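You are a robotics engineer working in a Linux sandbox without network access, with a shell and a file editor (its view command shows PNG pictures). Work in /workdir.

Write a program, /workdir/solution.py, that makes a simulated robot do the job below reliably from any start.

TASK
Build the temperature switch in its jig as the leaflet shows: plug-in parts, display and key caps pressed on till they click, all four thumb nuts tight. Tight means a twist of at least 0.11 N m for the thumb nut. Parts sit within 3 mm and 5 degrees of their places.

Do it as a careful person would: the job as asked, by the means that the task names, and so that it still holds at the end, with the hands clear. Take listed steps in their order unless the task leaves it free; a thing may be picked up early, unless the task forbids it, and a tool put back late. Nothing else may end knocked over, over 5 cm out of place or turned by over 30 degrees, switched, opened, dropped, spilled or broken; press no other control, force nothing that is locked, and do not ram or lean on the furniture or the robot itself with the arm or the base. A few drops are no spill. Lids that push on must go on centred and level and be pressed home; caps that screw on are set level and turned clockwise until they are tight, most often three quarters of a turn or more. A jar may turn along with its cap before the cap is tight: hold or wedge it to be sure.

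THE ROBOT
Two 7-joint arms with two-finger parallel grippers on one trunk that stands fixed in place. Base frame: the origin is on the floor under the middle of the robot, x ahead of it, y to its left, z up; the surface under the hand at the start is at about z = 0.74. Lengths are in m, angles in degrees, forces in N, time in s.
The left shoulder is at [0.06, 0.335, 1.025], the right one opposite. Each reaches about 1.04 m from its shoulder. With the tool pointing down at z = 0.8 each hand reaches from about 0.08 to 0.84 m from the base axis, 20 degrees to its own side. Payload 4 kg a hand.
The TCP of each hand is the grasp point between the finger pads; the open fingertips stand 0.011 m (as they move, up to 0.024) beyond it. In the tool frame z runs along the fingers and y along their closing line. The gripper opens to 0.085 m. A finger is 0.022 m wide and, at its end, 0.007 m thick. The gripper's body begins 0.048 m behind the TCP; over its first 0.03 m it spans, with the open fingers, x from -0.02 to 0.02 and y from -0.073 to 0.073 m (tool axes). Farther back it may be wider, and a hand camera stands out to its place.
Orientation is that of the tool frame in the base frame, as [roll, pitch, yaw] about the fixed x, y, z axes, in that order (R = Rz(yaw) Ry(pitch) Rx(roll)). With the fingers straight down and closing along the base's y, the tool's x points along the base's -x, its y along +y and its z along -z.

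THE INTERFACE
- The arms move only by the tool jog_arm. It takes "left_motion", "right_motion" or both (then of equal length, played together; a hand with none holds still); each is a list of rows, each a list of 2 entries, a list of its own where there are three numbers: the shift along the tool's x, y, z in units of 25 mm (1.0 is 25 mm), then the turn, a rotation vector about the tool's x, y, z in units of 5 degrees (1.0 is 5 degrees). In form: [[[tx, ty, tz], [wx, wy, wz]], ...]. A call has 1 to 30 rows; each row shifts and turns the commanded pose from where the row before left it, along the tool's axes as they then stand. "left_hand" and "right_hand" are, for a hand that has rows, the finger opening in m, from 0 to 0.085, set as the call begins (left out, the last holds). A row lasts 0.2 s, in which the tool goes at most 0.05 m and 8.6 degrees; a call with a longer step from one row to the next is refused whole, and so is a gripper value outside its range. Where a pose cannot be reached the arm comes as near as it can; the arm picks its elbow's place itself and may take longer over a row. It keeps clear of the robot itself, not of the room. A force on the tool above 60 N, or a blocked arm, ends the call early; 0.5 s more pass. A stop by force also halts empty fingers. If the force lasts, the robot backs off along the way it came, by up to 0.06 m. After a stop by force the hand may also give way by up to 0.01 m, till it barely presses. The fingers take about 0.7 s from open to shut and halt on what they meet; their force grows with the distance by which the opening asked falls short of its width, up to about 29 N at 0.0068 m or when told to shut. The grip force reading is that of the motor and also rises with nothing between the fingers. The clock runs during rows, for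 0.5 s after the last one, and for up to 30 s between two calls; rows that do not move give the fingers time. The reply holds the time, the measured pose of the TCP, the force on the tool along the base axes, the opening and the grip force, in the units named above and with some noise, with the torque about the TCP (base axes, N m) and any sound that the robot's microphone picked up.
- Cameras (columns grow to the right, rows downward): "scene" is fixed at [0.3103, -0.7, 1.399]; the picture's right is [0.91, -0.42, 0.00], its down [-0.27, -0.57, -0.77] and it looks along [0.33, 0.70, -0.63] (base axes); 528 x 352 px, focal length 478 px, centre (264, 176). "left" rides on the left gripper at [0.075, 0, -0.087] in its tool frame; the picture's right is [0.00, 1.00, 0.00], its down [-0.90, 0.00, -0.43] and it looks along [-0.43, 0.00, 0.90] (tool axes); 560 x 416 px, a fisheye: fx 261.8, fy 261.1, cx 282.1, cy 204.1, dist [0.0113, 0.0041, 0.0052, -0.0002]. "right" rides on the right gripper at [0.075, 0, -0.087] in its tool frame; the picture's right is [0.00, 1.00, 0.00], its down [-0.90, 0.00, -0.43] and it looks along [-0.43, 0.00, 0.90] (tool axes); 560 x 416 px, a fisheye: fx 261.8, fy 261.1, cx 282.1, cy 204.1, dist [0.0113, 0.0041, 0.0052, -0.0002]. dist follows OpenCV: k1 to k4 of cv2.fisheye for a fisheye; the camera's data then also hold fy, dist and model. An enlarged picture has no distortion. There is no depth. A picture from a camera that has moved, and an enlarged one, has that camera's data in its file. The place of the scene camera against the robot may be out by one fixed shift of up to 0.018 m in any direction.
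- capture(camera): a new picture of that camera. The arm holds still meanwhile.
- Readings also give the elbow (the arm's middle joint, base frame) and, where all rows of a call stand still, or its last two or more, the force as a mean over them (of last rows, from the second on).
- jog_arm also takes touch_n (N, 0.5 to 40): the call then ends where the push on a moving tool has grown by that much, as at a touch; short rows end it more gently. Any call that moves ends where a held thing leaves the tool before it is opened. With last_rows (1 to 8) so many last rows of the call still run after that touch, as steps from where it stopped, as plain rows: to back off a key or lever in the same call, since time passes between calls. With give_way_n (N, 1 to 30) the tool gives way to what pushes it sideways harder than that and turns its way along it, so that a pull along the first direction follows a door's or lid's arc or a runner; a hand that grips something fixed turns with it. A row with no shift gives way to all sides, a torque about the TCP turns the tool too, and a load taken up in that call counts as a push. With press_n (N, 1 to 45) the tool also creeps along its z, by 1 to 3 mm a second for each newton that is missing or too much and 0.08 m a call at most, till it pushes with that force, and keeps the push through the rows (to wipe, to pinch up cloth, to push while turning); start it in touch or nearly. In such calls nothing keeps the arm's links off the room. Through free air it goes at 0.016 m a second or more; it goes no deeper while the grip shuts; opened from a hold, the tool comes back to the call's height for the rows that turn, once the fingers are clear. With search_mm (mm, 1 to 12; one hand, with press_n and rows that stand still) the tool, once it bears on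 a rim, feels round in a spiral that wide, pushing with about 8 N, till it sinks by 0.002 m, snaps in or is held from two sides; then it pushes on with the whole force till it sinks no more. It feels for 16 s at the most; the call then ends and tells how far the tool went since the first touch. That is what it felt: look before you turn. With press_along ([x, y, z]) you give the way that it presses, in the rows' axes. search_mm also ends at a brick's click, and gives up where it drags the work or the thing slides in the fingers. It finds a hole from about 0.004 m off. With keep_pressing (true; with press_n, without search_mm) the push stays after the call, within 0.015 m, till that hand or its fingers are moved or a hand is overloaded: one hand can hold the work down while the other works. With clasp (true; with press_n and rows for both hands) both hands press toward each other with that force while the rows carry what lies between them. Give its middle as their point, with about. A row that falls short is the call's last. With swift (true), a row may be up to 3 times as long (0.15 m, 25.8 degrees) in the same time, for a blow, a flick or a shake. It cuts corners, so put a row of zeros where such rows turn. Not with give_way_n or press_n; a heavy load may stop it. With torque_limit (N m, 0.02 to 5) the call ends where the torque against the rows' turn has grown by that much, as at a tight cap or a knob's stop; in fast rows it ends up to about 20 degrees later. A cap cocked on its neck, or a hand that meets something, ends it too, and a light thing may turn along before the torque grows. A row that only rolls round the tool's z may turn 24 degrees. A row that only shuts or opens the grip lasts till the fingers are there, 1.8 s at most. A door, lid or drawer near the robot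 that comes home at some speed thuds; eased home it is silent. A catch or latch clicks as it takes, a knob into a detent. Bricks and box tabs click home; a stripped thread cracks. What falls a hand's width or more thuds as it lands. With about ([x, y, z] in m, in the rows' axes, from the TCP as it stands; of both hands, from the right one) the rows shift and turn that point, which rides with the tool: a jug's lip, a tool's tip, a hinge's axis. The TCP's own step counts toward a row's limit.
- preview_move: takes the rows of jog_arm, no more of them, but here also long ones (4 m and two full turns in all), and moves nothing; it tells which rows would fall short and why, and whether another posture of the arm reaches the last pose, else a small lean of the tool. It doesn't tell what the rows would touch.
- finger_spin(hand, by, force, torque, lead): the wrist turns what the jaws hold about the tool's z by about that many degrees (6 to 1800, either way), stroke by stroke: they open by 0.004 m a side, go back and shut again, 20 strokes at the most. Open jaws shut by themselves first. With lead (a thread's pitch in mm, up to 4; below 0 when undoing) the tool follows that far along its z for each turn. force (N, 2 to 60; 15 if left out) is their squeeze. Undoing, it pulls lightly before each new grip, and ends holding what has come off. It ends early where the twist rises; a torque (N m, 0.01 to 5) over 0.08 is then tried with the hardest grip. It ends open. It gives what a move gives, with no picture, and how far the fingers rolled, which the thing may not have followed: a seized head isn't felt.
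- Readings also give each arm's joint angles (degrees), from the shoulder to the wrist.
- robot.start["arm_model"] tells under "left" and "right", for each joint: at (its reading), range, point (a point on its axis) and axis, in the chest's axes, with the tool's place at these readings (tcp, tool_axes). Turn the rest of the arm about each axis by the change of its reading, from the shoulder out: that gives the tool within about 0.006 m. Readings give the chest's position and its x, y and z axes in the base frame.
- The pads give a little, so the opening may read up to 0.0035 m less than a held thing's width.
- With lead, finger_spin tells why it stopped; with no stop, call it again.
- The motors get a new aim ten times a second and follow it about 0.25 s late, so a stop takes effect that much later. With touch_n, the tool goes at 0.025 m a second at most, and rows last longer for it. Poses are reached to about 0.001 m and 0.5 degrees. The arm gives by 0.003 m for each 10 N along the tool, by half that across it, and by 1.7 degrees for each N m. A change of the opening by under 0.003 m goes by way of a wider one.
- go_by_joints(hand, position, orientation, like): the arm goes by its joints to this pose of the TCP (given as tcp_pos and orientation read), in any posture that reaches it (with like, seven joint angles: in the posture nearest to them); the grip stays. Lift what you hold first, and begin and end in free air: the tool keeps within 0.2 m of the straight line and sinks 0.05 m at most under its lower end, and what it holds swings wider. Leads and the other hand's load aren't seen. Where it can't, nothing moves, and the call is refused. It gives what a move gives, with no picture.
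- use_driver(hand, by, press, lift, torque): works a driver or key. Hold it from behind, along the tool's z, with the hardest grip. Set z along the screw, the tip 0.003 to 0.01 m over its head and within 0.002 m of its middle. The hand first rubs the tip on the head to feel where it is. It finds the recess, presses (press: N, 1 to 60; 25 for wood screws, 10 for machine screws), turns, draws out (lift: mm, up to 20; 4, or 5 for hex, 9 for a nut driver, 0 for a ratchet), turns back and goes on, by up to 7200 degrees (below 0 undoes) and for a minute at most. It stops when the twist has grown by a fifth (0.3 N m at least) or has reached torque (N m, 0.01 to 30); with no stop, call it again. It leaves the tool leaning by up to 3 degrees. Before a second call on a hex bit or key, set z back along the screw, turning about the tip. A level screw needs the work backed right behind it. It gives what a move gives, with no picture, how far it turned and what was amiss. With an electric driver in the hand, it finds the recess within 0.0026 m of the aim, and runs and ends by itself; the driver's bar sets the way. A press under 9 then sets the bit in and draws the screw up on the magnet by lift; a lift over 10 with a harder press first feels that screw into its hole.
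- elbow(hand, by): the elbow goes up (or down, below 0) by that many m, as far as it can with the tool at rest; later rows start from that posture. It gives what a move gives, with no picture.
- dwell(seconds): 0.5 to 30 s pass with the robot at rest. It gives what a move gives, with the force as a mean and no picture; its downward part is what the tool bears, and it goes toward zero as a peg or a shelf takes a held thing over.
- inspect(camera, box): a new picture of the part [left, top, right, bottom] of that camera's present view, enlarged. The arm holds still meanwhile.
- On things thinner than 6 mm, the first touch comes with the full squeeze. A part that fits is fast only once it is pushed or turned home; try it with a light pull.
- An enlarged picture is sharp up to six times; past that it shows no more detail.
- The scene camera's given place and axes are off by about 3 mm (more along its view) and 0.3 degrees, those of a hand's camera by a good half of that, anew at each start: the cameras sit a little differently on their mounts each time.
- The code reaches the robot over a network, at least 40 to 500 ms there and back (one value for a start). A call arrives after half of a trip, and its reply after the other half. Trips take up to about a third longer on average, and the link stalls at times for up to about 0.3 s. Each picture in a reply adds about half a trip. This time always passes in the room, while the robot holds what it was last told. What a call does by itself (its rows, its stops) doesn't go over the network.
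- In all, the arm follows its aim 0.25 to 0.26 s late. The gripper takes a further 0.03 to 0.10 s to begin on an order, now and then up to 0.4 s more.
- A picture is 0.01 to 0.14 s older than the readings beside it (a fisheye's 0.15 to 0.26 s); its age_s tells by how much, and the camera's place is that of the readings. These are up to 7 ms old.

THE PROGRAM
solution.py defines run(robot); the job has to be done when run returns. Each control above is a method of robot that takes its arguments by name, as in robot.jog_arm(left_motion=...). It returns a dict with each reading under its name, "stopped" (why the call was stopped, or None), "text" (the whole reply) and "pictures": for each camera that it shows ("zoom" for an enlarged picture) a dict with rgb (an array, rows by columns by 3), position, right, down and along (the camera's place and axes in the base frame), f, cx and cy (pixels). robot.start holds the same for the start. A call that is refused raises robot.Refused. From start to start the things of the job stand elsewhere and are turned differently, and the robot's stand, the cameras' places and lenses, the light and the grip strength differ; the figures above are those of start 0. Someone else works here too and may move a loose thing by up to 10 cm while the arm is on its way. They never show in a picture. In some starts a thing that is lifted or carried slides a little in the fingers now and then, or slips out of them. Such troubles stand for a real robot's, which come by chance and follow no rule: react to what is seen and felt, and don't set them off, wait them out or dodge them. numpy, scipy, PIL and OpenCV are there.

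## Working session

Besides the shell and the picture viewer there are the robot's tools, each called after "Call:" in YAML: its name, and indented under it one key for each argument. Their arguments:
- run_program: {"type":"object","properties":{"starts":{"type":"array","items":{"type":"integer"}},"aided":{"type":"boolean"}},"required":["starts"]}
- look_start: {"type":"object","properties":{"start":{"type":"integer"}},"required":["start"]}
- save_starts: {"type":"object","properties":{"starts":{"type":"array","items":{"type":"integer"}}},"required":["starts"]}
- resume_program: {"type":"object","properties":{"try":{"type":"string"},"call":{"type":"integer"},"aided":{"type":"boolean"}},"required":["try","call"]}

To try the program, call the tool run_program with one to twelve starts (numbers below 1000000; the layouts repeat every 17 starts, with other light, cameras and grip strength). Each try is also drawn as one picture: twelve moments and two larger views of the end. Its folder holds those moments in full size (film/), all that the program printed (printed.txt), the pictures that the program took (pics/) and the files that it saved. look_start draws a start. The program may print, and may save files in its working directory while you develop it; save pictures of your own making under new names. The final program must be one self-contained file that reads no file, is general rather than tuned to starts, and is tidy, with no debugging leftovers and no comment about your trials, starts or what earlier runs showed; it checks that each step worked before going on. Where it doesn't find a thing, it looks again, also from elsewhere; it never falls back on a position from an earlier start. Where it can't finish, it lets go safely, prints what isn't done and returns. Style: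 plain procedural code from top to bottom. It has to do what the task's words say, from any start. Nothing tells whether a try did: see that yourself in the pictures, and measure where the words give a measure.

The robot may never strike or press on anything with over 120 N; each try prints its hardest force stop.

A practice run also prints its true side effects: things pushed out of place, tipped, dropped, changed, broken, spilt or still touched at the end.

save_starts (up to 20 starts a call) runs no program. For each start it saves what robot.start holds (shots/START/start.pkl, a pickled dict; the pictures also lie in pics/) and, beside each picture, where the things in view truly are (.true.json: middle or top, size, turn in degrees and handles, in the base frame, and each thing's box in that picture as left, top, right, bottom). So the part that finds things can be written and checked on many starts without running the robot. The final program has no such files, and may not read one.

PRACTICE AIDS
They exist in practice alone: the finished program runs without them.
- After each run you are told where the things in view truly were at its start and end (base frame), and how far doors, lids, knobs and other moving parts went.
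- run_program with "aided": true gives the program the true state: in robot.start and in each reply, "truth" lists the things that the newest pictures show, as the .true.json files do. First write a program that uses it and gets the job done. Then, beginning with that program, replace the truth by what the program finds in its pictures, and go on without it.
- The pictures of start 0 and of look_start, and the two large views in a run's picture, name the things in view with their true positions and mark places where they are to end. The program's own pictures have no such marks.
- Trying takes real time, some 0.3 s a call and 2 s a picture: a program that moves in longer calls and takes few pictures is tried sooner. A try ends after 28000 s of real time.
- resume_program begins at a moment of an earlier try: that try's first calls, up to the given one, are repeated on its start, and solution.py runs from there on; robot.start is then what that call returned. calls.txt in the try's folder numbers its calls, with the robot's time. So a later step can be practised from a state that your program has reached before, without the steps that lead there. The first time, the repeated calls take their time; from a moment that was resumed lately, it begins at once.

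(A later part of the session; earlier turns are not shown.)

```bash
cd /workdir && ls && ls runs && wc -l src/*.py
```

```text
dev
pics
runs
shots
solution.py
src
start0
002_start0
003_start0
004_start0
005_start0
006_start8
007_start8
008_start8
009_start9
010_start8
011_start8
012_start8
013_start0
013_start3
013_start5
013_start6
013_start7
013_start9
014_start20
014_start22
014_start23
014_start24
015_start20
016_start8
017_start1
017_start10
017_start13
017_start25
018_start0
018_start3
018_start5
018_start6
019_start2
019_start3
019_start5
019_start7
020_start2
021_start11
021_start2
021_start4
021_start7
  229 src/a_motion.py
  137 src/b_models.py
  242 src/c_vision.py
  156 src/d_survey.py
  164 src/e_find.py
  191 src/f_grasp.py
  248 src/g_work.py
 1367 total
```

```bash
cd /workdir && cat src/a_*.py src/b_*.py
```

```text
"""Builds the temperature switch in its jig, step by step as the leaflet shows.

Lengths are in mm and angles in degrees. Poses are 4 x 4 matrices in the base frame. A part's own frame has its origin
in the middle of its foot, X along the case to the right, Y to the back and Z up.
"""
from itertools import product
from types import SimpleNamespace

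import cv2
import numpy as np
from scipy.optimize import least_squares
from scipy.spatial.transform import Rotation

SIDE = {'left': 1, 'right': -1}
X, Y, Z = np.eye(3)
DOWN = np.diag([-1., 1., -1., 1.])
STILL = [[0, 0, 0], [0, 0, 0]]
UPPER_ARM, FOREARM, WRIST_TO_TCP, LONGEST_REACH = 420.8, 314.4, 309.5, 727
PARKED, PARKED_JOINTS = np.array([430, 400, 1020]), [-20, 12, -12, 98, 2, 70, 98]
S = SimpleNamespace()


# ---------------------------------------------------------------- poses

def unit(v):
    return v / np.maximum(np.linalg.norm(v, axis=-1, keepdims=True), 1e-9)


def shift(*v):
    pose = np.eye(4)
    pose[:3, 3] = np.hstack(v)
    return pose


def turn(rotation_vector):
    pose = np.eye(4)
    pose[:3, :3] = cv2.Rodrigues(np.radians(np.asarray(rotation_vector, float)))[0]
    return pose


def inverse(pose):
    return np.linalg.inv(pose)


def carry(pose, points):
    return np.asarray(points, float) @ pose[:3, :3].T + pose[:3, 3]


def placed(position, pose):
    """The orientation of pose at another position."""
    return shift(position - pose[:3, 3]) @ pose


def rotation_of(pose):
    return np.degrees(Rotation.from_matrix(pose[:3, :3]).as_rotvec())


def angle_between(a, b):
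    return np.degrees(np.arccos(np.clip(np.dot(unit(a), unit(b)), -1, 1)))


def swing(a, b):
    """The shortest rotation vector that takes direction a to direction b."""
    return unit(np.cross(a, b)) * angle_between(a, b)


def pointing_down(position, yaw):
    return shift(position) @ turn(Z * yaw) @ DOWN


# ---------------------------------------------------------------- arms

def tool(hand):
    pose = shift(np.array(S.reply[hand + '_tcp_pos']) * 1000)
    pose[:3, :3] = Rotation.from_euler('xyz', S.reply[hand + '_orientation'], degrees=True).as_matrix()
    return pose


def opening(hand):
    return S.reply[hand + '_opening'] * 1000


def tip_length(width):
    """How far the fingertips stand beyond the TCP at this opening."""
    return np.interp(width, [0, 24, 38, 51, 70, 85], [24.0, 23.9, 22.6, 20.6, 16.3, 11.0])


def shoulder(hand):
    return np.array([60, 335 * SIDE[hand], 1025.])


def posture(hand, poses, swivel=30):
    """Distance from shoulder to wrist, bend of the wrist and roll of the hand, for one pose or a stack of them."""
    arm = poses[..., :3, 3] - WRIST_TO_TCP * poses[..., :3, 2] - shoulder(hand)
    reach = np.linalg.norm(arm, axis=-1, keepdims=True)
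    along = arm / reach
    across = unit(np.cross(Z, along))
    outward = np.cos(np.radians(swivel)) * np.cross(along, across) + np.sin(np.radians(swivel)) * SIDE[hand] * across
    part = np.minimum((reach ** 2 + UPPER_ARM ** 2 - FOREARM ** 2) / (2 * reach), UPPER_ARM)
    forearm = unit(arm - part * along - np.sqrt(UPPER_ARM ** 2 - part ** 2) * outward)
    x, y, z = np.einsum('...ij,...i->j...', poses[..., :3, :3], forearm)
    return reach[..., 0], np.degrees(np.arccos(z)), -np.degrees(np.arctan2(SIDE[hand] * y, x))


def reachable(hand, poses):
    """Whether the arm gets there clear of its joint limits, the trunk and the other hand, wherever it puts its elbow."""
    x, y, _ = np.moveaxis(poses[..., :3, 3] - WRIST_TO_TCP * poses[..., :3, 2], -1, 0)
    good = (x > 290) & (SIDE[hand] * y > -260) & (np.hypot(x - PARKED[0], SIDE[hand] * y + PARKED[1]) > 230)
    for swivel in (10, 60):
        reach, bend, roll = posture(hand, poses, swivel)
        good = good & (reach < LONGEST_REACH) & (reach > 420) & (bend > 22) & (bend < 110) & (abs(roll) < 158)
    return good


def lean_and_yaw(pose):
    lean = swing(-Z, pose[:3, 2])
    upright = turn(-lean) @ pose
    return lean, np.degrees(np.arctan2(-upright[1, 0], -upright[0, 0]))


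def rows_between(hand, start, goal, step):
    """Rows of jog_arm along a straight line, easing in and out; the hand rolls the way round that its last joint allows."""
    (lean, yaw), (goal_lean, goal_yaw) = lean_and_yaw(start), lean_and_yaw(goal)
    way, roll = goal[:3, 3] - start[:3, 3], (goal_yaw - yaw + 180) % 360 - 180
    if abs(roll) > 25:
        by_joint = SIDE[hand] * (posture(hand, start)[2] - posture(hand, goal)[2])
        roll += 360 * round((by_joint - roll) / 360)
    size = max(np.linalg.norm(way) / step, (abs(roll) + np.linalg.norm(goal_lean - lean)) / 8.3)
    if size < 1e-4:
        return []
    count = int(size) + 3 if size > 0.1 else 1
    pace = np.minimum(np.minimum(np.arange(count) + 1, count - np.arange(count)), 3)
    rows, last = [], start
    for t in np.cumsum(pace) / pace.sum():
        pose = shift(start[:3, 3] + way * t) @ turn(lean + (goal_lean - lean) * t) @ turn(Z * (yaw + roll * t)) @ DOWN
        change, last = inverse(last) @ pose, pose
        rows.append([(change[:3, 3] / 25).tolist(), (rotation_of(change) / 5).tolist()])
    return rows


def jog(hand, rows, width=None, **options):
    """Plays the rows and tells whether they ran to their end."""
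    if width is not None:
        options[hand + '_hand'] = float(np.clip(width, 0, 85)) / 1000
    for first in range(0, len(rows), 30):
        S.reply = S.robot.jog_arm(**{hand + '_motion': rows[first:first + 30]}, **options)
        S.clicked |= any(sound in str(S.reply.get('heard')) for sound in ('snap', 'click'))
        if S.reply['stopped']:
            break
    if S.reply['stopped'] or 'press_n' in options:
        S.aim[hand] = tool(hand)
    return not S.reply['stopped']


def move(hand, *goals, step=45, rest=1, width=None, **options):
    """Goes through the poses in straight lines and tells whether the last one was reached."""
    rows, last = [], S.aim[hand]
    for goal in goals:
        rows, last = rows + rows_between(hand, last, goal, step), goal
    if not jog(hand, rows + [STILL] * rest, width, **options):
        return False
    error = inverse(last) @ tool(hand)
    arrived = np.linalg.norm(error[:3, 3]) < 6 and np.linalg.norm(rotation_of(error)) < 3
    S.aim[hand] = last @ shift(0.3 * error[:3, 3]) @ turn(0.3 * rotation_of(error)) if arrived else tool(hand)
    return arrived


def settle(hand, goal, within):
    """Corrects the sideways error that the joints' friction leaves."""
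    for _ in range(6):
        error = (inverse(goal) @ tool(hand))[:2, 3]
        if np.linalg.norm(error) < within or not move(hand, goal @ shift(-0.3 * error, 0), rest=2):
            return


def above(pose, hang=25):
    """Backed off steeply till a load that hangs that far under the TCP clears the studs."""
    aside = -pose[:2, 2] / max(-pose[2, 2], 2 * np.linalg.norm(pose[:2, 2]))
    return shift(np.array([*aside, 1]) * max(0, S.mat + 66 + hang - pose[2, 3])) @ pose


def hang_of(pose):
    if S.held is None:
        return 25
    return max(25, pose[2, 3] - carry(pose @ S.held.pose, corners_of(S.held.part))[:, 2].min())


def drawn_in(hand, pose):
    """Drawn toward the robot till it is within reach and the hand can turn there, clear of leaflet and bins."""
    for _ in range(40):
        if posture(hand, pose)[0] < LONGEST_REACH and (map_at(S.wall_distance, pose[:3, 3]) > 85 or pose[2, 3] > S.mat + 200):
            break
        pose = shift(5 * unit(np.array([500, 100 * SIDE[hand]]) - pose[:2, 3]), 0) @ pose
    return pose


def park(hand):
    """Takes the hand out of the way and leaves the arm in a posture from which it reaches its side of the table."""
    start = above(S.aim[hand])
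    high = placed(np.maximum(drawn_in(hand, start)[:3, 3], [0, -1000, S.mat + 170]), start)
    rest = pointing_down(PARKED * [1, SIDE[hand], 1], 90 * SIDE[hand])
    arrived = move(hand, start, high, rest) or S.reply['stopped'] and move(hand, above(S.aim[hand]), high, rest)
    if arrived and abs(np.subtract(S.reply[hand + '_joint angles'], PARKED_JOINTS)).max() < 60:
        return
    try:
        S.reply = S.robot.go_by_joints(hand=hand, position=(rest[:3, 3] / 1000).tolist(), like=PARKED_JOINTS,
                                       orientation=Rotation.from_matrix(rest[:3, :3]).as_euler('xyz', degrees=True).tolist())
    except S.robot.Refused:
        print('The', hand, 'arm cannot get out of the way.')
    S.aim[hand] = tool(hand)


def travel(hand, goal, **options):
    """Up, across and down to the goal. An arm that falls short tries once more from its resting posture."""
    for again in (False, True):
        if again:
            park(hand)
        start, end = (above(pose, hang_of(pose)) for pose in (S.aim[hand], goal))
        arrived = move(hand, start, drawn_in(hand, start), drawn_in(hand, end), end, goal, **options)
        if arrived or S.reply['stopped']:
            break
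    return arrived


def take_turn(hand):
    """Only one hand at a time is over the table."""
    if S.working not in (hand, None):
        park(S.working)
    S.working = hand


# ---------------------------------------------------------------- shapes of the parts
# An edge sample is a row: point, direction, the normals of the two faces that meet there, radius of the rounding, length.

SQUARE = ((-1, -1), (1, -1), (1, 1), (-1, 1))


def line(start, end, normal_a=Z, normal_b=Z, radius=0.0):
    start, end = np.array(start, float), np.array(end, float)
    length = np.linalg.norm(end - start)
    count = int(np.clip(length / 1.2, 2, 14))
    return [[*(start + (end - start) * (i + 0.5) / count), *unit(end - start), *normal_a, *normal_b, radius, length / count]
            for i in range(count)]


def ring(x, y, z, diameter, normal=Z, rounding=None):
    """A printed circle or a hole; with a rounding, the rim of a cylinder."""
    count = int(np.clip(diameter * 2.6, 8, 28))
    inset = rounding or 0
    spokes = [np.array([np.cos(a), np.sin(a), 0]) for a in np.arange(count) * 2 * np.pi / count]
    return [[*([x, y, z] + spoke * (diameter / 2 - inset) - normal * inset), *np.cross(Z, spoke), *normal,
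             *(spoke if rounding else normal), inset, np.pi * diameter / count] for spoke in spokes]


def polygon(corners, normal=Z):
    return [row for a, b in zip(corners, corners[1:] + corners[:1]) for row in line(a, b, normal, normal)]


def rectangle(x, y, z, length, width, normal=Z):
    return polygon([(x + i * length / 2, y + j * width / 2, z) for i, j in SQUARE], normal)


def shaft(x, y, low, high, diameter):
    """The two sides of a cylinder, wherever it is seen from."""
    return line((x, y, low), (x, y, high), 0 * Z, 0 * Z, diameter / 2) + line((x, y, high), (x, y, low), 0 * Z, 0 * Z, diameter / 2)


def block(size, rounding=0.5):
    half, rows = np.array(size) / 2 - rounding, []
    for (along, a, b), i, j in product(((X, Y, Z), (Y, Z, X), (Z, X, Y)), (1, -1), (1, -1)):
        middle = Z * size[2] / 2 + (i * a + j * b) * half
        rows += line(middle - along * half, middle + along * half, i * a, j * b, rounding)
    return rows


def cylinder(size, rounding=0.5):
    return shaft(0, 0, rounding, size[2] - rounding, size[0]) + ring(0, 0, size[2], size[0], Z, rounding) + ring(0, 0, 0, size[0], -Z, rounding)


def model(colour, area, size, shape, marks=(), rounding=0.5, **traits):
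    """area: of its patch of colour from above. tips: height of the fingertips over its foot when it is fitted.
    spots: points and their colours. either_way: may be fitted turned end for end. reversible: also upside down.
    raised: heights over the ground at which to look for its foot. lettering: pale strokes on its top."""
    usual = dict(colour=colour, area=area, size=np.array(size, float), round=shape is cylinder, large=size[0] > 100,
                 edges=np.array((shape(size, rounding) if shape else []) + list(marks)),
                 spots=[(np.array(size) * (0.25 * i, 0.25 * j, 0.6), colour) for i, j in SQUARE],
                 either_way=shape is cylinder, reversible=False, raised=(0,), lettering=[])
    return SimpleNamespace(**{**usual, **traits})


def corners_of(part):
    return np.array(list(product((-0.5, 0.5), (-0.5, 0.5), (0, 1)))) * part.size


def middle_of(part, pose):
    return carry(pose, Z * part.size[2] / 2)


def at_each(places, make):
    return [row for x, y in places for row in make(x, y)]


STUDS = [(52, 20.5), (-52, -20.5), (-52, 20.5), (52, -20.5)]
STUD_TOP = 46.15
KEYS = {'green': (34, -11.5), 'yellow': (34, 11.5), 'blue': (-34, -11.5), 'red': (-34, 11.5)}
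BOARD = (rectangle(0, 0, 1.6, 115.8, 50.85) + rectangle(0, 0, 0, 115.8, 50.85, -Z)
         + at_each(STUDS, lambda x, y: ring(x, y, 1.6, 5.25) + ring(x, y, 0, 5.25, -Z)))

MODELS = {
    'jig': model('dark', 7500, (144.7, 79.8, STUD_TOP), None,
                 rectangle(0, 0, -1.6, 144.7, 79.8) + polygon([(-8.7, -13.85, 0.4), (0, -24.6, 0.4), (8.7, -13.85, 0.4)])
                 + at_each(STUDS, lambda x, y: shaft(x, y, 8, 44, 4) + ring(x, y, STUD_TOP, 1.9)),
                 spots=[((0, -18, 0), 'white'), ((0, 18, 0), 'dark'), ((0, 35, -2), 'wood')], raised=(3, 6, 9)),
    'studs': model(None, 0, (108, 45, STUD_TOP), None, at_each(STUDS, lambda x, y: shaft(x, y, 32, 44, 4) + ring(x, y, STUD_TOP, 1.9))),
    'power board': model('green', 6300, (115.8, 50.85, 1.6), None,
                         BOARD + rectangle(-35, 0, 6.55, 20.35, 23.85) + rectangle(-11, 0, 6.55, 10.45, 23.85)
                         + ring(11, 0, 6.55, 17.35) + rectangle(35, 0, 6.55, 16.9, 24.85),
                         spots=[((30 * i, 19 * j, 1.6), 'green') for i, j in SQUARE], tips=-2.5, raised=(0, 9, 12)),
    'display board': model('red', 6300, (115.8, 50.85, 1.6), None,
                           BOARD + rectangle(0, 0, 5.8, 48.65, 28.7)
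                           + at_each(KEYS.values(), lambda x, y: rectangle(x, y, 4.9, 10.95, 10.95)),
                           spots=[((x + 3.8 * i, y + 3.8 * j, 4.9), colour) for colour, (x, y) in KEYS.items() for i, j in SQUARE],
                           tips=-2.5, raised=(0, 9, 12)),
    'cover': model('dark', 10500, (124, 59, 41.05), block,
                   rectangle(0, 0, 41.1, 51.4, 31.5) + at_each(STUDS, lambda x, y: ring(x, y, 41.05, 4.75))
                   + at_each(KEYS.values(), lambda x, y: ring(x, y, 41.1, 17.8) + ring(x, y, 41.1, 14.1)),
                   spots=[((x + 5.65 * i, y + 5.65 * j, 41), colour) for colour, (x, y) in KEYS.items() for i, j in SQUARE],
                   tips=24),
    'connector': model('green', 390, (11.8, 20, 15.9), block,
                       ring(0, 5, 16.05, 3.6) + ring(0, -5, 16.05, 3.6)
                       + at_each(SQUARE, lambda x, y: polygon([(6 * x, 5 * y + 1.8 * i, 9.65 + 2 * j) for i, j in SQUARE], x * X)),
                       0.7, tips=7, either_way=True),
    'buzzer': model('dark', 190, (11.9, 11.9, 15), cylinder, ring(0, 0, 15, 2.5), 0.75, tips=7),
    'fuse': model('orange', 160, (5.7, 19, 18), block, rectangle(0, 6, 18, 1.45, 2.85) + rectangle(0, -6, 18, 1.45, 2.85),
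                  1, tips=7.5, either_way=True),
    'relay': model('blue', 400, (15.3, 18.9, 16.7), block, (), 0.9, tips=7,
                   lettering=[[(-4.7, 1), (-3.7, 1.6), (-3.7, -1.4)], [(-4.7, -1.45), (0, -1.45)],
                              [(-1.8, 1), (-1, 1.6), (-0.1, 1), (-1.8, -1.2)], [(2.4, 1.6), (3.7, -1.5), (5, 1.6)]]),
    'pillar': model('white', 90, (10, 10, 22), cylinder, ring(0, 0, 22, 4.6) + ring(0, 0, 0, 4.6, -Z), 0.05,
                    spots=[((0, 0, 11), 'pale')], tips=12, reversible=True),
    'display': model('blue', 800, (44, 24, 11.55), block, rectangle(0, 0, 11.55, 39.05, 19), 0.4, tips=5.7, either_way=True),
    'nut': model('yellow', 205, (15, 15, 11), None,
                 shaft(0, 0, 3, 11, 14.65) + ring(0, 0, 11, 14.65, Z, 0.05) + ring(0, 0, 3, 14.65, -Z, 0.05) + ring(0, 0, 11, 4.25)
                 + ring(0, 0, 0, 9.6, -Z) + ring(0, 0, 0, 4.25, -Z), tips=6, round=True, either_way=True),
    **{colour + ' cap': model(colour, 145, (10.8, 10.8, 11.85), None,
                              shaft(0, 0, 0, 11.2, 10.8) + ring(0, 0, 11.85, 10.8, Z, 0.7) + ring(0, 0, 0, 10.8, -Z, 0.05) + ring(0, 0, 0, 4, -Z),
                              tips=4, round=True, either_way=True) for colour in KEYS},
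}


def seat(name, host, x, y, z, entry, closing=0, rests=0):
    """A part's place on its host. entry: how far over that place it first meets the host. closing: turn of the grip.
    rests: how far over that place it comes to rest before it is screwed down."""
    return SimpleNamespace(name=name, host=host, offset=shift(x, y, z) @ turn(Z * closing), entry=entry, rests=rests, clicks='board' in host)


LEAFLET = [
    seat('power board', 'studs', 0, 0, 5, STUD_TOP - 5),
    *[seat(name, 'power board', x, 0, 1.6, 5.1) for name, x in (('connector', 35), ('buzzer', 11), ('fuse', -11), ('relay', -35))],
    *[seat('pillar', 'studs', x, y, 6.6, STUD_TOP - 6.6, 45 * np.sign(x * y)) for x, y in STUDS],
    seat('display board', 'studs', 0, 0, 28.6, STUD_TOP - 28.6),
    *[seat(colour + ' cap', 'display board', x, y, 5.4, 4, 60 * np.sign(x * y)) for colour, (x, y) in KEYS.items()],
    seat('display', 'display board', 0, 0, 1.6, 4.2),
    seat('cover', 'studs', 0, 0, 0, STUD_TOP),
    *[seat('nut', 'cover', x, y, 41, STUD_TOP - 41, 45 * np.sign(x * y), 4) for x, y in STUDS],
]
```

```bash
cd /workdir && cat src/c_*.py src/d_*.py
```

```text
# ---------------------------------------------------------------- pictures

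def stated_camera(picture):
    camera = shift(np.array(picture['position']) * 1000)
    camera[:3, :3] = Rotation.from_matrix(np.array([picture['right'], picture['down'], picture['along']]).T).as_matrix()
    return camera


def view_of(hand, picture):
    """The camera's place is reckoned from the tool's, so that what a hand sees and where it goes agree."""
    camera = placed((tool(hand) @ S.camera_on_tool[hand])[:3, 3], stated_camera(picture))
    tones = np.log(cv2.GaussianBlur(picture['rgb'].astype(np.float32), (0, 0), 0.9) + 12)
    return SimpleNamespace(hand=hand, camera=camera, f=picture['f'], centre=np.array([picture['cx'], picture['cy']]) - 0.5, tones=tones)


def look(hand, point, radius):
    """An enlarged picture of what lies within radius of the point."""
    ray = carry(inverse(tool(hand) @ S.camera_on_tool[hand]), point)
    middle = np.array([282, 204]) + 262 * np.radians(angle_between(Z, ray)) * unit(ray[:2])
    half = max(46, 262 * np.arctan(radius / np.linalg.norm(ray)))
    middle = np.clip(middle, 10, [550, 406])
    box = np.clip([*(middle - half), *(middle + half)], 0, [560, 416, 560, 416])
    return view_of(hand, S.robot.inspect(camera=hand, box=[int(v) for v in box])['pictures']['zoom'])


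def camera_of(view):
    return view.camera @ S.mount[view.hand]


def pixels(view, points, to_camera=None):
    seen = carry(inverse(camera_of(view)) if to_camera is None else to_camera, points)
    return view.centre + view.f * seen[..., :2] / np.maximum(seen[..., 2:], 1)


def sample(view, places):
    places = places.astype(np.float32)
    return cv2.remap(view.tones, places[..., 0], places[..., 1], cv2.INTER_LINEAR, borderMode=cv2.BORDER_REPLICATE)


def in_picture(view, places):
    return ((places > 3) & (places < np.array(view.tones.shape[1::-1]) - 4)).all(-1)


def from_above(view, corner, shape, cell):
    """The picture on a level grid that starts at corner (rows along x, columns along y), and where it has content."""
    rows, columns = np.indices(shape)
    places = pixels(view, corner + cell * np.stack([rows, columns, 0 * rows], -1))
    blur = 0.4 * cell * view.f / (camera_of(view)[2, 3] - corner[2])
    soft = SimpleNamespace(tones=cv2.GaussianBlur(view.tones, (0, 0), max(blur, 0.3)))
    return sample(soft, places), in_picture(view, places)


def onto_level(view, points, z):
    """Where the camera's rays through the points meet the level z."""
    eye = camera_of(view)[:3, 3]
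    return eye + (points - eye) * ((z - eye[2]) / (points[..., 2:] - eye[2]))


def colours(hand, tones, ground_light):
    """Masks of the colours that matter, with the camera's colour cast taken out."""
    red, blue = np.moveaxis(tones[..., ::2] - tones[..., 1:2] - S.cast[hand], -1, 0)
    light = tones.mean(-1) - ground_light
    grey = np.hypot(red, blue) < 0.11
    return {'blue': (blue - red > 0.28) & (blue > 0.11),
            'green': (red + blue < -0.14) & (red < -0.08),
            'red': (red > 0.27) & (blue > -0.45 * red),
            'orange': (red > 0.33) & (blue <= -0.45 * red) & (blue > -2.2 * red),
            'yellow': (blue < np.where(light > 0.25, -0.1, -0.38)) & (red > -0.08) & (blue <= -2.2 * red),
            'white': grey & (light > 0.14),
            'dark': (np.hypot(red, blue) < 0.17) & (light < -0.42),
            'dim': (np.hypot(red, blue) < 0.14) & (cv2.medianBlur(light.astype(np.float32), 5) < 0.02),
            'grey': grey,
            'pale': (np.hypot(red, blue) < 0.3) & (light > -1),
            'wood': (red > 0.09) & (red < 0.36) & (abs(blue + 1.3 * red) < 0.11)}


# ---------------------------------------------------------------- fitting a shape to pictures

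def outline(part, pose, view):
    """The edges that the camera can see: points and directions in the part's frame, and their lengths as seen."""
    point, direction, normal_a, normal_b, radius, length = np.split(part.edges, [3, 6, 9, 12, 13], axis=1)
    ray = unit(carry(inverse(pose), camera_of(view)[:3, 3]) - point)
    facing_a, facing_b = (ray * normal_a).sum(1), (ray * normal_b).sum(1)
    across, outward = np.cross(direction, ray), unit(normal_a + normal_b)
    smooth = ~outward.any(1)
    side = np.where((across * outward).sum(1) < 0, -1, 1)[:, None]
    outward = np.where((smooth | (facing_a * facing_b < 0))[:, None], side * unit(across), outward)
    seen = smooth | (np.maximum(facing_a, facing_b) > 0.15)
    return (point + radius * outward)[seen], direction[seen], (length[:, 0] * np.linalg.norm(across, axis=1))[seen]


def edge_maps(view, corner, count, cell):
    """How clearly an edge runs through each cell of a level grid, for eight directions."""
    tones, inside = from_above(view, corner, (count, count), cell)
    along_x, along_y = np.gradient(tones, axis=(0, 1))
    slopes = [np.linalg.norm(np.cos(a) * along_y - np.sin(a) * along_x, axis=2) for a in np.arange(8) * np.pi / 8]
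    maps = []
    for k, slope in enumerate(slopes):
        sharp = np.maximum(slope - np.maximum(slopes[k - 4], cv2.GaussianBlur(slope, (0, 0), 3)), 0) ** 2
        maps.append(np.where(inside, cv2.dilate(sharp / (sharp + 0.025 ** 2), np.ones((3, 3))) - 0.4, 0).astype(np.float32))
    return maps


def search(part, views, guesses, span):
    """Slides each guess up to span along x and y to where the pictures show its edges best. Best first."""
    cell = max(0.4, part.size.max() / 110)
    middle = np.mean([middle_of(part, pose) for pose in guesses], axis=0)
    steps, margin = int(span / cell), int((0.6 * np.linalg.norm(part.size) + 15) / cell)
    corner = middle - (steps + margin) * cell * (X + Y)
    maps = [edge_maps(view, corner, 2 * (steps + margin) + 1, cell) for view in views]
    results = []
    for pose in guesses:
        score = np.zeros((2 * steps + 1, 2 * steps + 1), np.float32)
        for view, edges in zip(views, maps):
            points, directions, lengths = outline(part, pose, view)
            start, end = (onto_level(view, carry(pose, p), middle[2]) for p in (points, points + 0.1 * directions))
            kinds = np.round(np.arctan2(*(end - start).T[1::-1]) * 8 / np.pi).astype(int) % 8
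            cells = np.clip(np.round((start - corner)[:, :2] / cell).astype(int) - steps, 0, 2 * margin)
            for kind, (i, j), length in zip(kinds.tolist(), cells.tolist(), lengths.tolist()):
                score += length * edges[kind][i:i + len(score), j:j + len(score)]
        best = np.array(np.unravel_index(np.argmax(score), score.shape))
        results.append((score.max(), shift((best - steps) * cell, 0) @ pose))
    return sorted(results, key=lambda result: -result[0])


def match_edges(part, pose, view, reach):
    """Looks across each edge of the model, up to reach, for the nearest clear edge in the picture."""
    points, directions, lengths = outline(part, pose, view)
    places = pixels(view, carry(pose, points))
    along = unit(pixels(view, carry(pose, points + 0.1 * directions)) - places)
    across = along[:, ::-1] * [-1, 1]
    scale = view.f / np.linalg.norm(camera_of(view)[:3, 3] - middle_of(part, pose))
    width = max(reach * scale, 1.5)
    offsets = np.arange(-round(2 * width) - 3, round(2 * width) + 4) / 2
    profile = sum(sample(view, (places + along * t)[:, None] + across[:, None] * offsets[:, None]) for t in (-2, 0, 2)) / 3
    slope, offsets = np.linalg.norm(profile[:, 2:] - profile[:, :-2], axis=2), offsets[2:-2]
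    before, here, after = slope[:, :-2], slope[:, 1:-1], slope[:, 2:]
    clear = here ** 2 / (here ** 2 + 0.02 ** 2) * ((here >= before) & (here > after))
    pick = np.arange(len(points)), np.argmax(clear * here ** 0.5 * np.exp(-(offsets / width) ** 2), axis=1)
    bend = np.minimum((before - 2 * here + after)[pick], -1e-6)
    offset = offsets[pick[1]] + np.clip(0.25 * (before - after)[pick] / bend, -0.25, 0.25)
    lengths = lengths * in_picture(view, places)
    return SimpleNamespace(points=points, found=places + across * offset[:, None], across=across, scale=scale,
                           lengths=lengths, clear=clear[pick], error=offset / scale)


def nudge(part, pose, change):
    """The pose shifted along the part's axes and turned about its middle."""
    return pose @ shift(Z * part.size[2] / 2 + change[:3]) @ turn(change[3:6]) @ shift(-Z * part.size[2] / 2)


FREE, LEVEL, FLAT = (9, 9, 9, 20, 20, 20), (9, 9, 9, 0, 0, 20), (9, 9, 0, 0, 0, 20)


def fit(part, views, pose, freedom=FREE, reaches=(1.5, 0.8, 0.4, 0.3), calibrate=False):
    """The pose that lays the model's edges on those of the pictures. With calibrate, corrects the cameras' mounts too."""
    hands = list(SIDE) if calibrate else []
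    spread = np.hstack([freedom] + [(3, 3, 3, 0.4, 0.4, 0.4)] * len(hands))

    def apply(x):
        change = (x * spread).reshape(-1, 6)
        return nudge(part, start, change[0]), {**S.mount, **{h: shift(c[:3]) @ turn(c[3:]) for h, c in zip(hands, change[1:])}}

    def misfit(x):
        trial, mounts = apply(x)
        errors = [((pixels(v, m.points, inverse(v.camera @ mounts[v.hand]) @ trial) - m.found) * m.across).sum(1) / m.scale
                  for v, m in zip(views, matches)]
        return np.concatenate(errors)

    start, x = pose, np.zeros(len(spread))
    for reach in reaches:
        matches = [match_edges(part, pose, view, reach) for view in views]
        trust = np.concatenate([m.clear * np.minimum(m.lengths, 2) for m in matches])
        slopes = np.array([misfit(x + 1e-3 * step) - misfit(x - 1e-3 * step) for step in np.eye(len(x))]).T / 2e-3
        for _ in range(4):
            errors = misfit(x)
            weighted = slopes.T * trust / (1 + (errors / (0.3 * reach)) ** 2) / 0.3 ** 2
            x = x - np.linalg.solve(weighted @ slopes + np.eye(len(x)), weighted @ errors + x)
        pose, S.mount = apply(x)
    return pose


def agreement(part, views, pose):
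    """Length of the model's edges that the pictures show, and length of all that should be seen."""
    matches = [match_edges(part, pose, view, 0.4) for view in views]
    return (sum(m.lengths @ (m.clear * np.exp(-(m.error / max(0.3, 1.2 / m.scale)) ** 2)) for m in matches),
            sum(m.lengths.sum() for m in matches) + 1e-6)


def share_seen(part, views, pose):
    return np.divide(*agreement(part, views, pose))


def has_colours(part, views, pose):
    """The largest share of the part's spots that show their colour in one picture."""
    shares = []
    for view in views:
        tones = sample(view, pixels(view, carry(pose, [point for point, _ in part.spots]))[None])[0]
        masks = colours(view.hand, tones, np.percentile(view.tones[::8, ::8].mean(2), 65))
        shares.append(np.mean([masks[colour][i] for i, (_, colour) in enumerate(part.spots)]))
    return max(shares)


def legibility(part, views, pose):
    """Over zero where the pictures show the lettering on the part's top the right way round, under zero where they should but don't."""
    if not part.lettering:
        return 0
    strokes = [np.round(10 * np.array(stroke) + [62, 30]).astype(np.int32) for stroke in part.lettering]
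    pattern = cv2.GaussianBlur(cv2.polylines(np.zeros((61, 125), np.float32), strokes, False, 1, 6), (0, 0), 2)
    top = np.stack(np.meshgrid(np.arange(-70, 71) / 10, np.arange(-40, 41) / 10, part.size[2]), -1)[:, :, 0]
    return max([cv2.matchTemplate(sample(view, pixels(view, carry(pose, top))).mean(2), pattern, cv2.TM_CCOEFF_NORMED).max() - 0.5
                for view in views if unit(carry(inverse(pose), camera_of(view)[:3, 3]))[2] > 0.25], default=0)


def resting_poses(part, place, levels, lying):
    """The ways in which the part may rest at this place: upright, or else on any other face."""
    faces = [0 * X]
    if lying:
        faces = [X * 90, X * 180] if part.round else [X * 90, X * -90, Y * 90, Y * -90, X * 180]
    poses = []
    for face, level in product(faces, levels):
        height = abs(turn(face)[2, :3]) @ part.size / 2
        yaws = [0] if part.round and face[0] != 90 else np.arange(0, 360, 6 if part.size.max() < 30 else 4)
        poses += [shift(place[:2], level + height) @ turn(Z * yaw) @ turn(face) @ shift(-Z * part.size[2] / 2) for yaw in yaws]
    return poses


def best_fit(part, views, guesses, span, freedom=FREE):
    """Refines the best few guesses, each also turned end for end. Gives merit, share of edges seen and pose."""
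    tried, results = [], []
    for _, pose in search(part, views, guesses, span):
        if len(tried) < 5 and all(abs(pose - other)[:3, :3].max() > 0.3 or abs(pose - other).max() > 3 for other in tried):
            tried.append(pose)
            pose = fit(part, views, pose, freedom, np.array([5, 3.5, 2, 1, 0.8]) * max(0.4, part.size.max() / 150))
            for flip in [0 * Z] + ([] if part.round else [Z * 180]) + ([X * 180, Y * 180] if freedom == FREE and not part.large else []):
                twin = fit(part, views, nudge(part, pose, np.hstack([0 * Z, flip])), freedom, (0.4, 0.3))
                shown, expected = agreement(part, views, twin)
                if has_colours(part, views, twin) >= 0.5:
                    results.append((shown - 0.4 * expected + 80 * legibility(part, views, twin), shown / expected, twin))
    return max(results, key=lambda result: result[0], default=(-np.inf, 0, guesses[0]))


# ---------------------------------------------------------------- survey of the table

MAP_CORNER, MAP_SHAPE, UNSEEN = np.array([300., -580.]), (700, 1160), 55
MAT_THICKNESS, BASE_OVER_MAT = 11, 6
BLOB_COLOURS = ('blue', 'green', 'red', 'orange', 'yellow', 'white', 'dark', 'wood')


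def disc(radius):
    return cv2.getStructuringElement(cv2.MORPH_ELLIPSE, (2 * radius + 1, 2 * radius + 1))


def opened(mask, radius):
    return cv2.morphologyEx(mask.astype(np.uint8), cv2.MORPH_OPEN, disc(radius))


def painted(heights, points, value):
    """Raises the map to value within the convex outline of the points."""
    hull = cv2.convexHull(np.round((points[:, :2] - MAP_CORNER)[:, ::-1] * 16).astype(np.int32))
    return np.maximum(heights, cv2.fillConvexPoly(np.zeros_like(heights), hull, float(value), shift=4))


def map_at(grid, points):
    cells = np.clip(np.round(points[..., :2] - MAP_CORNER).astype(int), 0, np.array(MAP_SHAPE) - 1)
    return grid[cells[..., 0], cells[..., 1]]


def overview(offset=(0, 0)):
    """Eight pictures that cover the table between them."""
    views = []
    for hand in sorted(SIDE, key=lambda h: h != S.working):
        take_turn(hand)
        for y in (70 + offset[1], 300 + offset[1]):
            travel(hand, pointing_down([650 + offset[0], SIDE[hand] * (y + 75), 1010], 90 * SIDE[hand]), width=85, rest=3)
            views += [look(hand, [x, SIDE[hand] * (y + 40), S.mat], 158) for x in (540, 765)]
    return views


def chart(views):
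    """Finds the mat, the tall things beside it and the patches of colour that may be parts."""
    flats = [from_above(view, np.array([*MAP_CORNER, S.mat]), MAP_SHAPE, 1) for view in views]
    for hand in SIDE:
        tones = np.vstack([flat[inside][::7] for view, (flat, inside) in zip(views, flats) if view.hand == hand])
        chroma = tones[:, ::2] - tones[:, 1:2]
        S.cast[hand] = np.median(chroma[abs(chroma[:, 0] - chroma[:, 1]) < 0.2], axis=0)
    seen = np.any([inside for _, inside in flats], axis=0)
    plain, wood = seen.copy(), np.zeros_like(seen)
    for view, (flat, inside) in zip(views, flats):
        masks = colours(view.hand, flat, 0)
        smooth = np.hypot(*np.gradient(flat.mean(2))) < 0.035
        plain &= ~inside | masks['grey'] & smooth
        wood |= inside & masks['wood']
    _, labels, stats, _ = cv2.connectedComponentsWithStats(opened(plain, 3))
    plain = labels == 1 + np.argmax(stats[1:, cv2.CC_STAT_AREA])
    centre, size, angle = cv2.minAreaRect(np.argwhere(plain).astype(np.float32))
    rim = cv2.boxPoints((centre, np.array(size) + 7, angle)) + MAP_CORNER
    S.on_mat = painted(np.zeros(MAP_SHAPE, np.float32), rim, 1) > 0
    S.blobs, pale = [], np.zeros_like(seen)
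    for view, (flat, inside) in zip(views, flats):
        known = (plain & inside).astype(np.float32)
        light = flat.mean(2)
        weight, total = (cv2.blur(cv2.blur(image, (45, 45)), (45, 45)) for image in (known, known * light))
        usual = (known * light).sum() / max(known.sum(), 1)
        masks = colours(view.hand, flat, (total + 0.02 * usual) / (weight + 0.02))
        ground = inside & (masks['wood'] | S.on_mat & masks['grey'] & ~masks['dark'])
        masks['wood'] = masks['wood'] & (cv2.erode(S.on_mat.astype(np.uint8), disc(7)) > 0)
        pale |= inside & ~masks['dark']
        S.blobs += [blob for colour in BLOB_COLOURS for blob in blobs_in(view, masks[colour] & inside, ground, inside, colour)]
        shining = opened(sharply_outlined(flat) & masks['dim'], 4) & inside
        S.blobs += [blob for blob in blobs_in(view, shining, ground, inside, 'dark') if likeness(MODELS['buzzer'], blob) > 0.68]
    S.blobs.sort(key=lambda blob: blob.slant)
    S.blobs = [blob for i, blob in enumerate(S.blobs) if not any(
        other.colour == blob.colour and other.view is not blob.view and other.area > 0.5 * blob.area
        and np.linalg.norm(other.place - blob.place) < 3 + 0.7 * other.area ** 0.5 for other in S.blobs[:i])]
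    walls = opened(seen & ~wood & ~S.on_mat & pale, 6)
    _, labels, stats, _ = cv2.connectedComponentsWithStats(walls)
    walls = cv2.morphologyEx(walls & (stats[labels, cv2.CC_STAT_AREA] > 4000), cv2.MORPH_CLOSE, disc(20))
    S.wall_distance = cv2.distanceTransform(1 - walls, cv2.DIST_L2, 5) - cv2.distanceTransform(walls, cv2.DIST_L2, 5)
    S.chart_is_new = True


def sharply_outlined(flat):
    """All but the large smooth areas. Unlike shadows, things have a sharp outline."""
    smooth = np.linalg.norm(np.gradient(flat, axis=(0, 1)), axis=(0, 3)) < 0.075
    _, labels, stats, _ = cv2.connectedComponentsWithStats(smooth.astype(np.uint8), connectivity=4)
    return ~smooth | (stats[labels, cv2.CC_STAT_AREA] < 400)


def blobs_in(view, mask, ground, inside, colour):
    """Patches of the mask that have mat or table round most of them."""
    mask = opened(cv2.morphologyEx(mask.astype(np.uint8), cv2.MORPH_CLOSE, disc(1)), 1)
    blobs = []
    for contour in cv2.findContours(mask, cv2.RETR_EXTERNAL, cv2.CHAIN_APPROX_NONE)[0]:
        hull = cv2.convexHull(contour)[:, 0, ::-1].astype(float)
        area, middle = cv2.contourArea(cv2.convexHull(contour)) + len(contour) / 2, contour[:, 0, ::-1].mean(0)
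        edge = contour[:, 0, ::-1] + 0.0
        around = [edge + unit(edge - middle) * distance + MAP_CORNER for distance in (4, 8, 12)]
        if not (100 if colour == 'dark' else 10) < area < 18000 or max(map_at(ground, ring_).mean() for ring_ in around) < 0.55:
            continue
        height = S.mat + {'white': 20, 'wood': 3}.get(colour, 9)
        points = onto_level(view, np.column_stack([hull + MAP_CORNER, np.full(len(hull), S.mat)]), height)
        place = onto_level(view, np.array([*(middle + MAP_CORNER), S.mat]), height)
        slant = angle_between(Z, camera_of(view)[:3, 3] - place) + 90 * (not map_at(inside, around[0]).all())
        blobs.append(SimpleNamespace(colour=colour, place=place, points=points, area=area, slant=slant, view=view))
    return blobs


def likeness(part, blob):
    """The share of the edges of the upright part that the patch's picture shows."""
    if part.large or blob.view is None:
        return 0.7
    return best_fit(part, [blob.view], resting_poses(part, blob.place, [map_at(ground_heights(), blob.place)], False), 7, FLAT)[1]


def covers(part, pose, point, margin):
    """Whether the point lies within the part's outline, as seen from above."""
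    hull = cv2.convexHull(carry(pose, corners_of(part))[:, :2].astype(np.float32))
    return cv2.pointPolygonTest(hull, (float(point[0]), float(point[1])), True) > -margin


def on_jig(point, margin=0):
    return S.jig is not None and covers(MODELS['jig'], S.jig, point, margin)


def forget(part, pose):
    """Strikes the patches that belong to this part from the chart."""
    S.blobs = [blob for blob in S.blobs if not (covers(part, pose, blob.place, 5) and blob.area < 4 * part.area)]


def remember(part, pose):
    points = carry(pose, corners_of(part))
    S.blobs.append(SimpleNamespace(colour=part.colour, place=middle_of(part, pose), points=points, area=part.area, view=None))


def ground_heights():
    return np.where(S.on_mat, S.mat, S.mat - MAT_THICKNESS).astype(np.float32)


def obstacle_heights():
    """The height of whatever stands on each square mm."""
    heights = ground_heights() + 3.5 * np.clip(-S.wall_distance, 0, 80)
    heights[:, :UNSEEN] = heights[:, -UNSEEN:] = S.mat + 120
    for blob in S.blobs:
        if not on_jig(blob.place):
            tall = 8 if blob.colour == 'wood' else 50 if blob.colour == 'dark' and blob.area > 2000 else 21
            heights = painted(heights, blob.points, S.mat + tall)
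    heights = painted(heights, carry(S.jig, corners_of(MODELS['jig'])), S.jig[2, 3])
    for points in S.left_behind:
        heights = painted(heights, points, points[:, 2].max())
    for x, y in STUDS:
        heights = painted(heights, carry(S.hosts['studs'], [(x + 2 * i, y + 2 * j, 0) for i, j in SQUARE]), S.jig[2, 3] + STUD_TOP)
    for part, pose in S.built:
        points = carry(pose, corners_of(part))
        heights = painted(heights, points, points[:, 2].max())
    return heights
```

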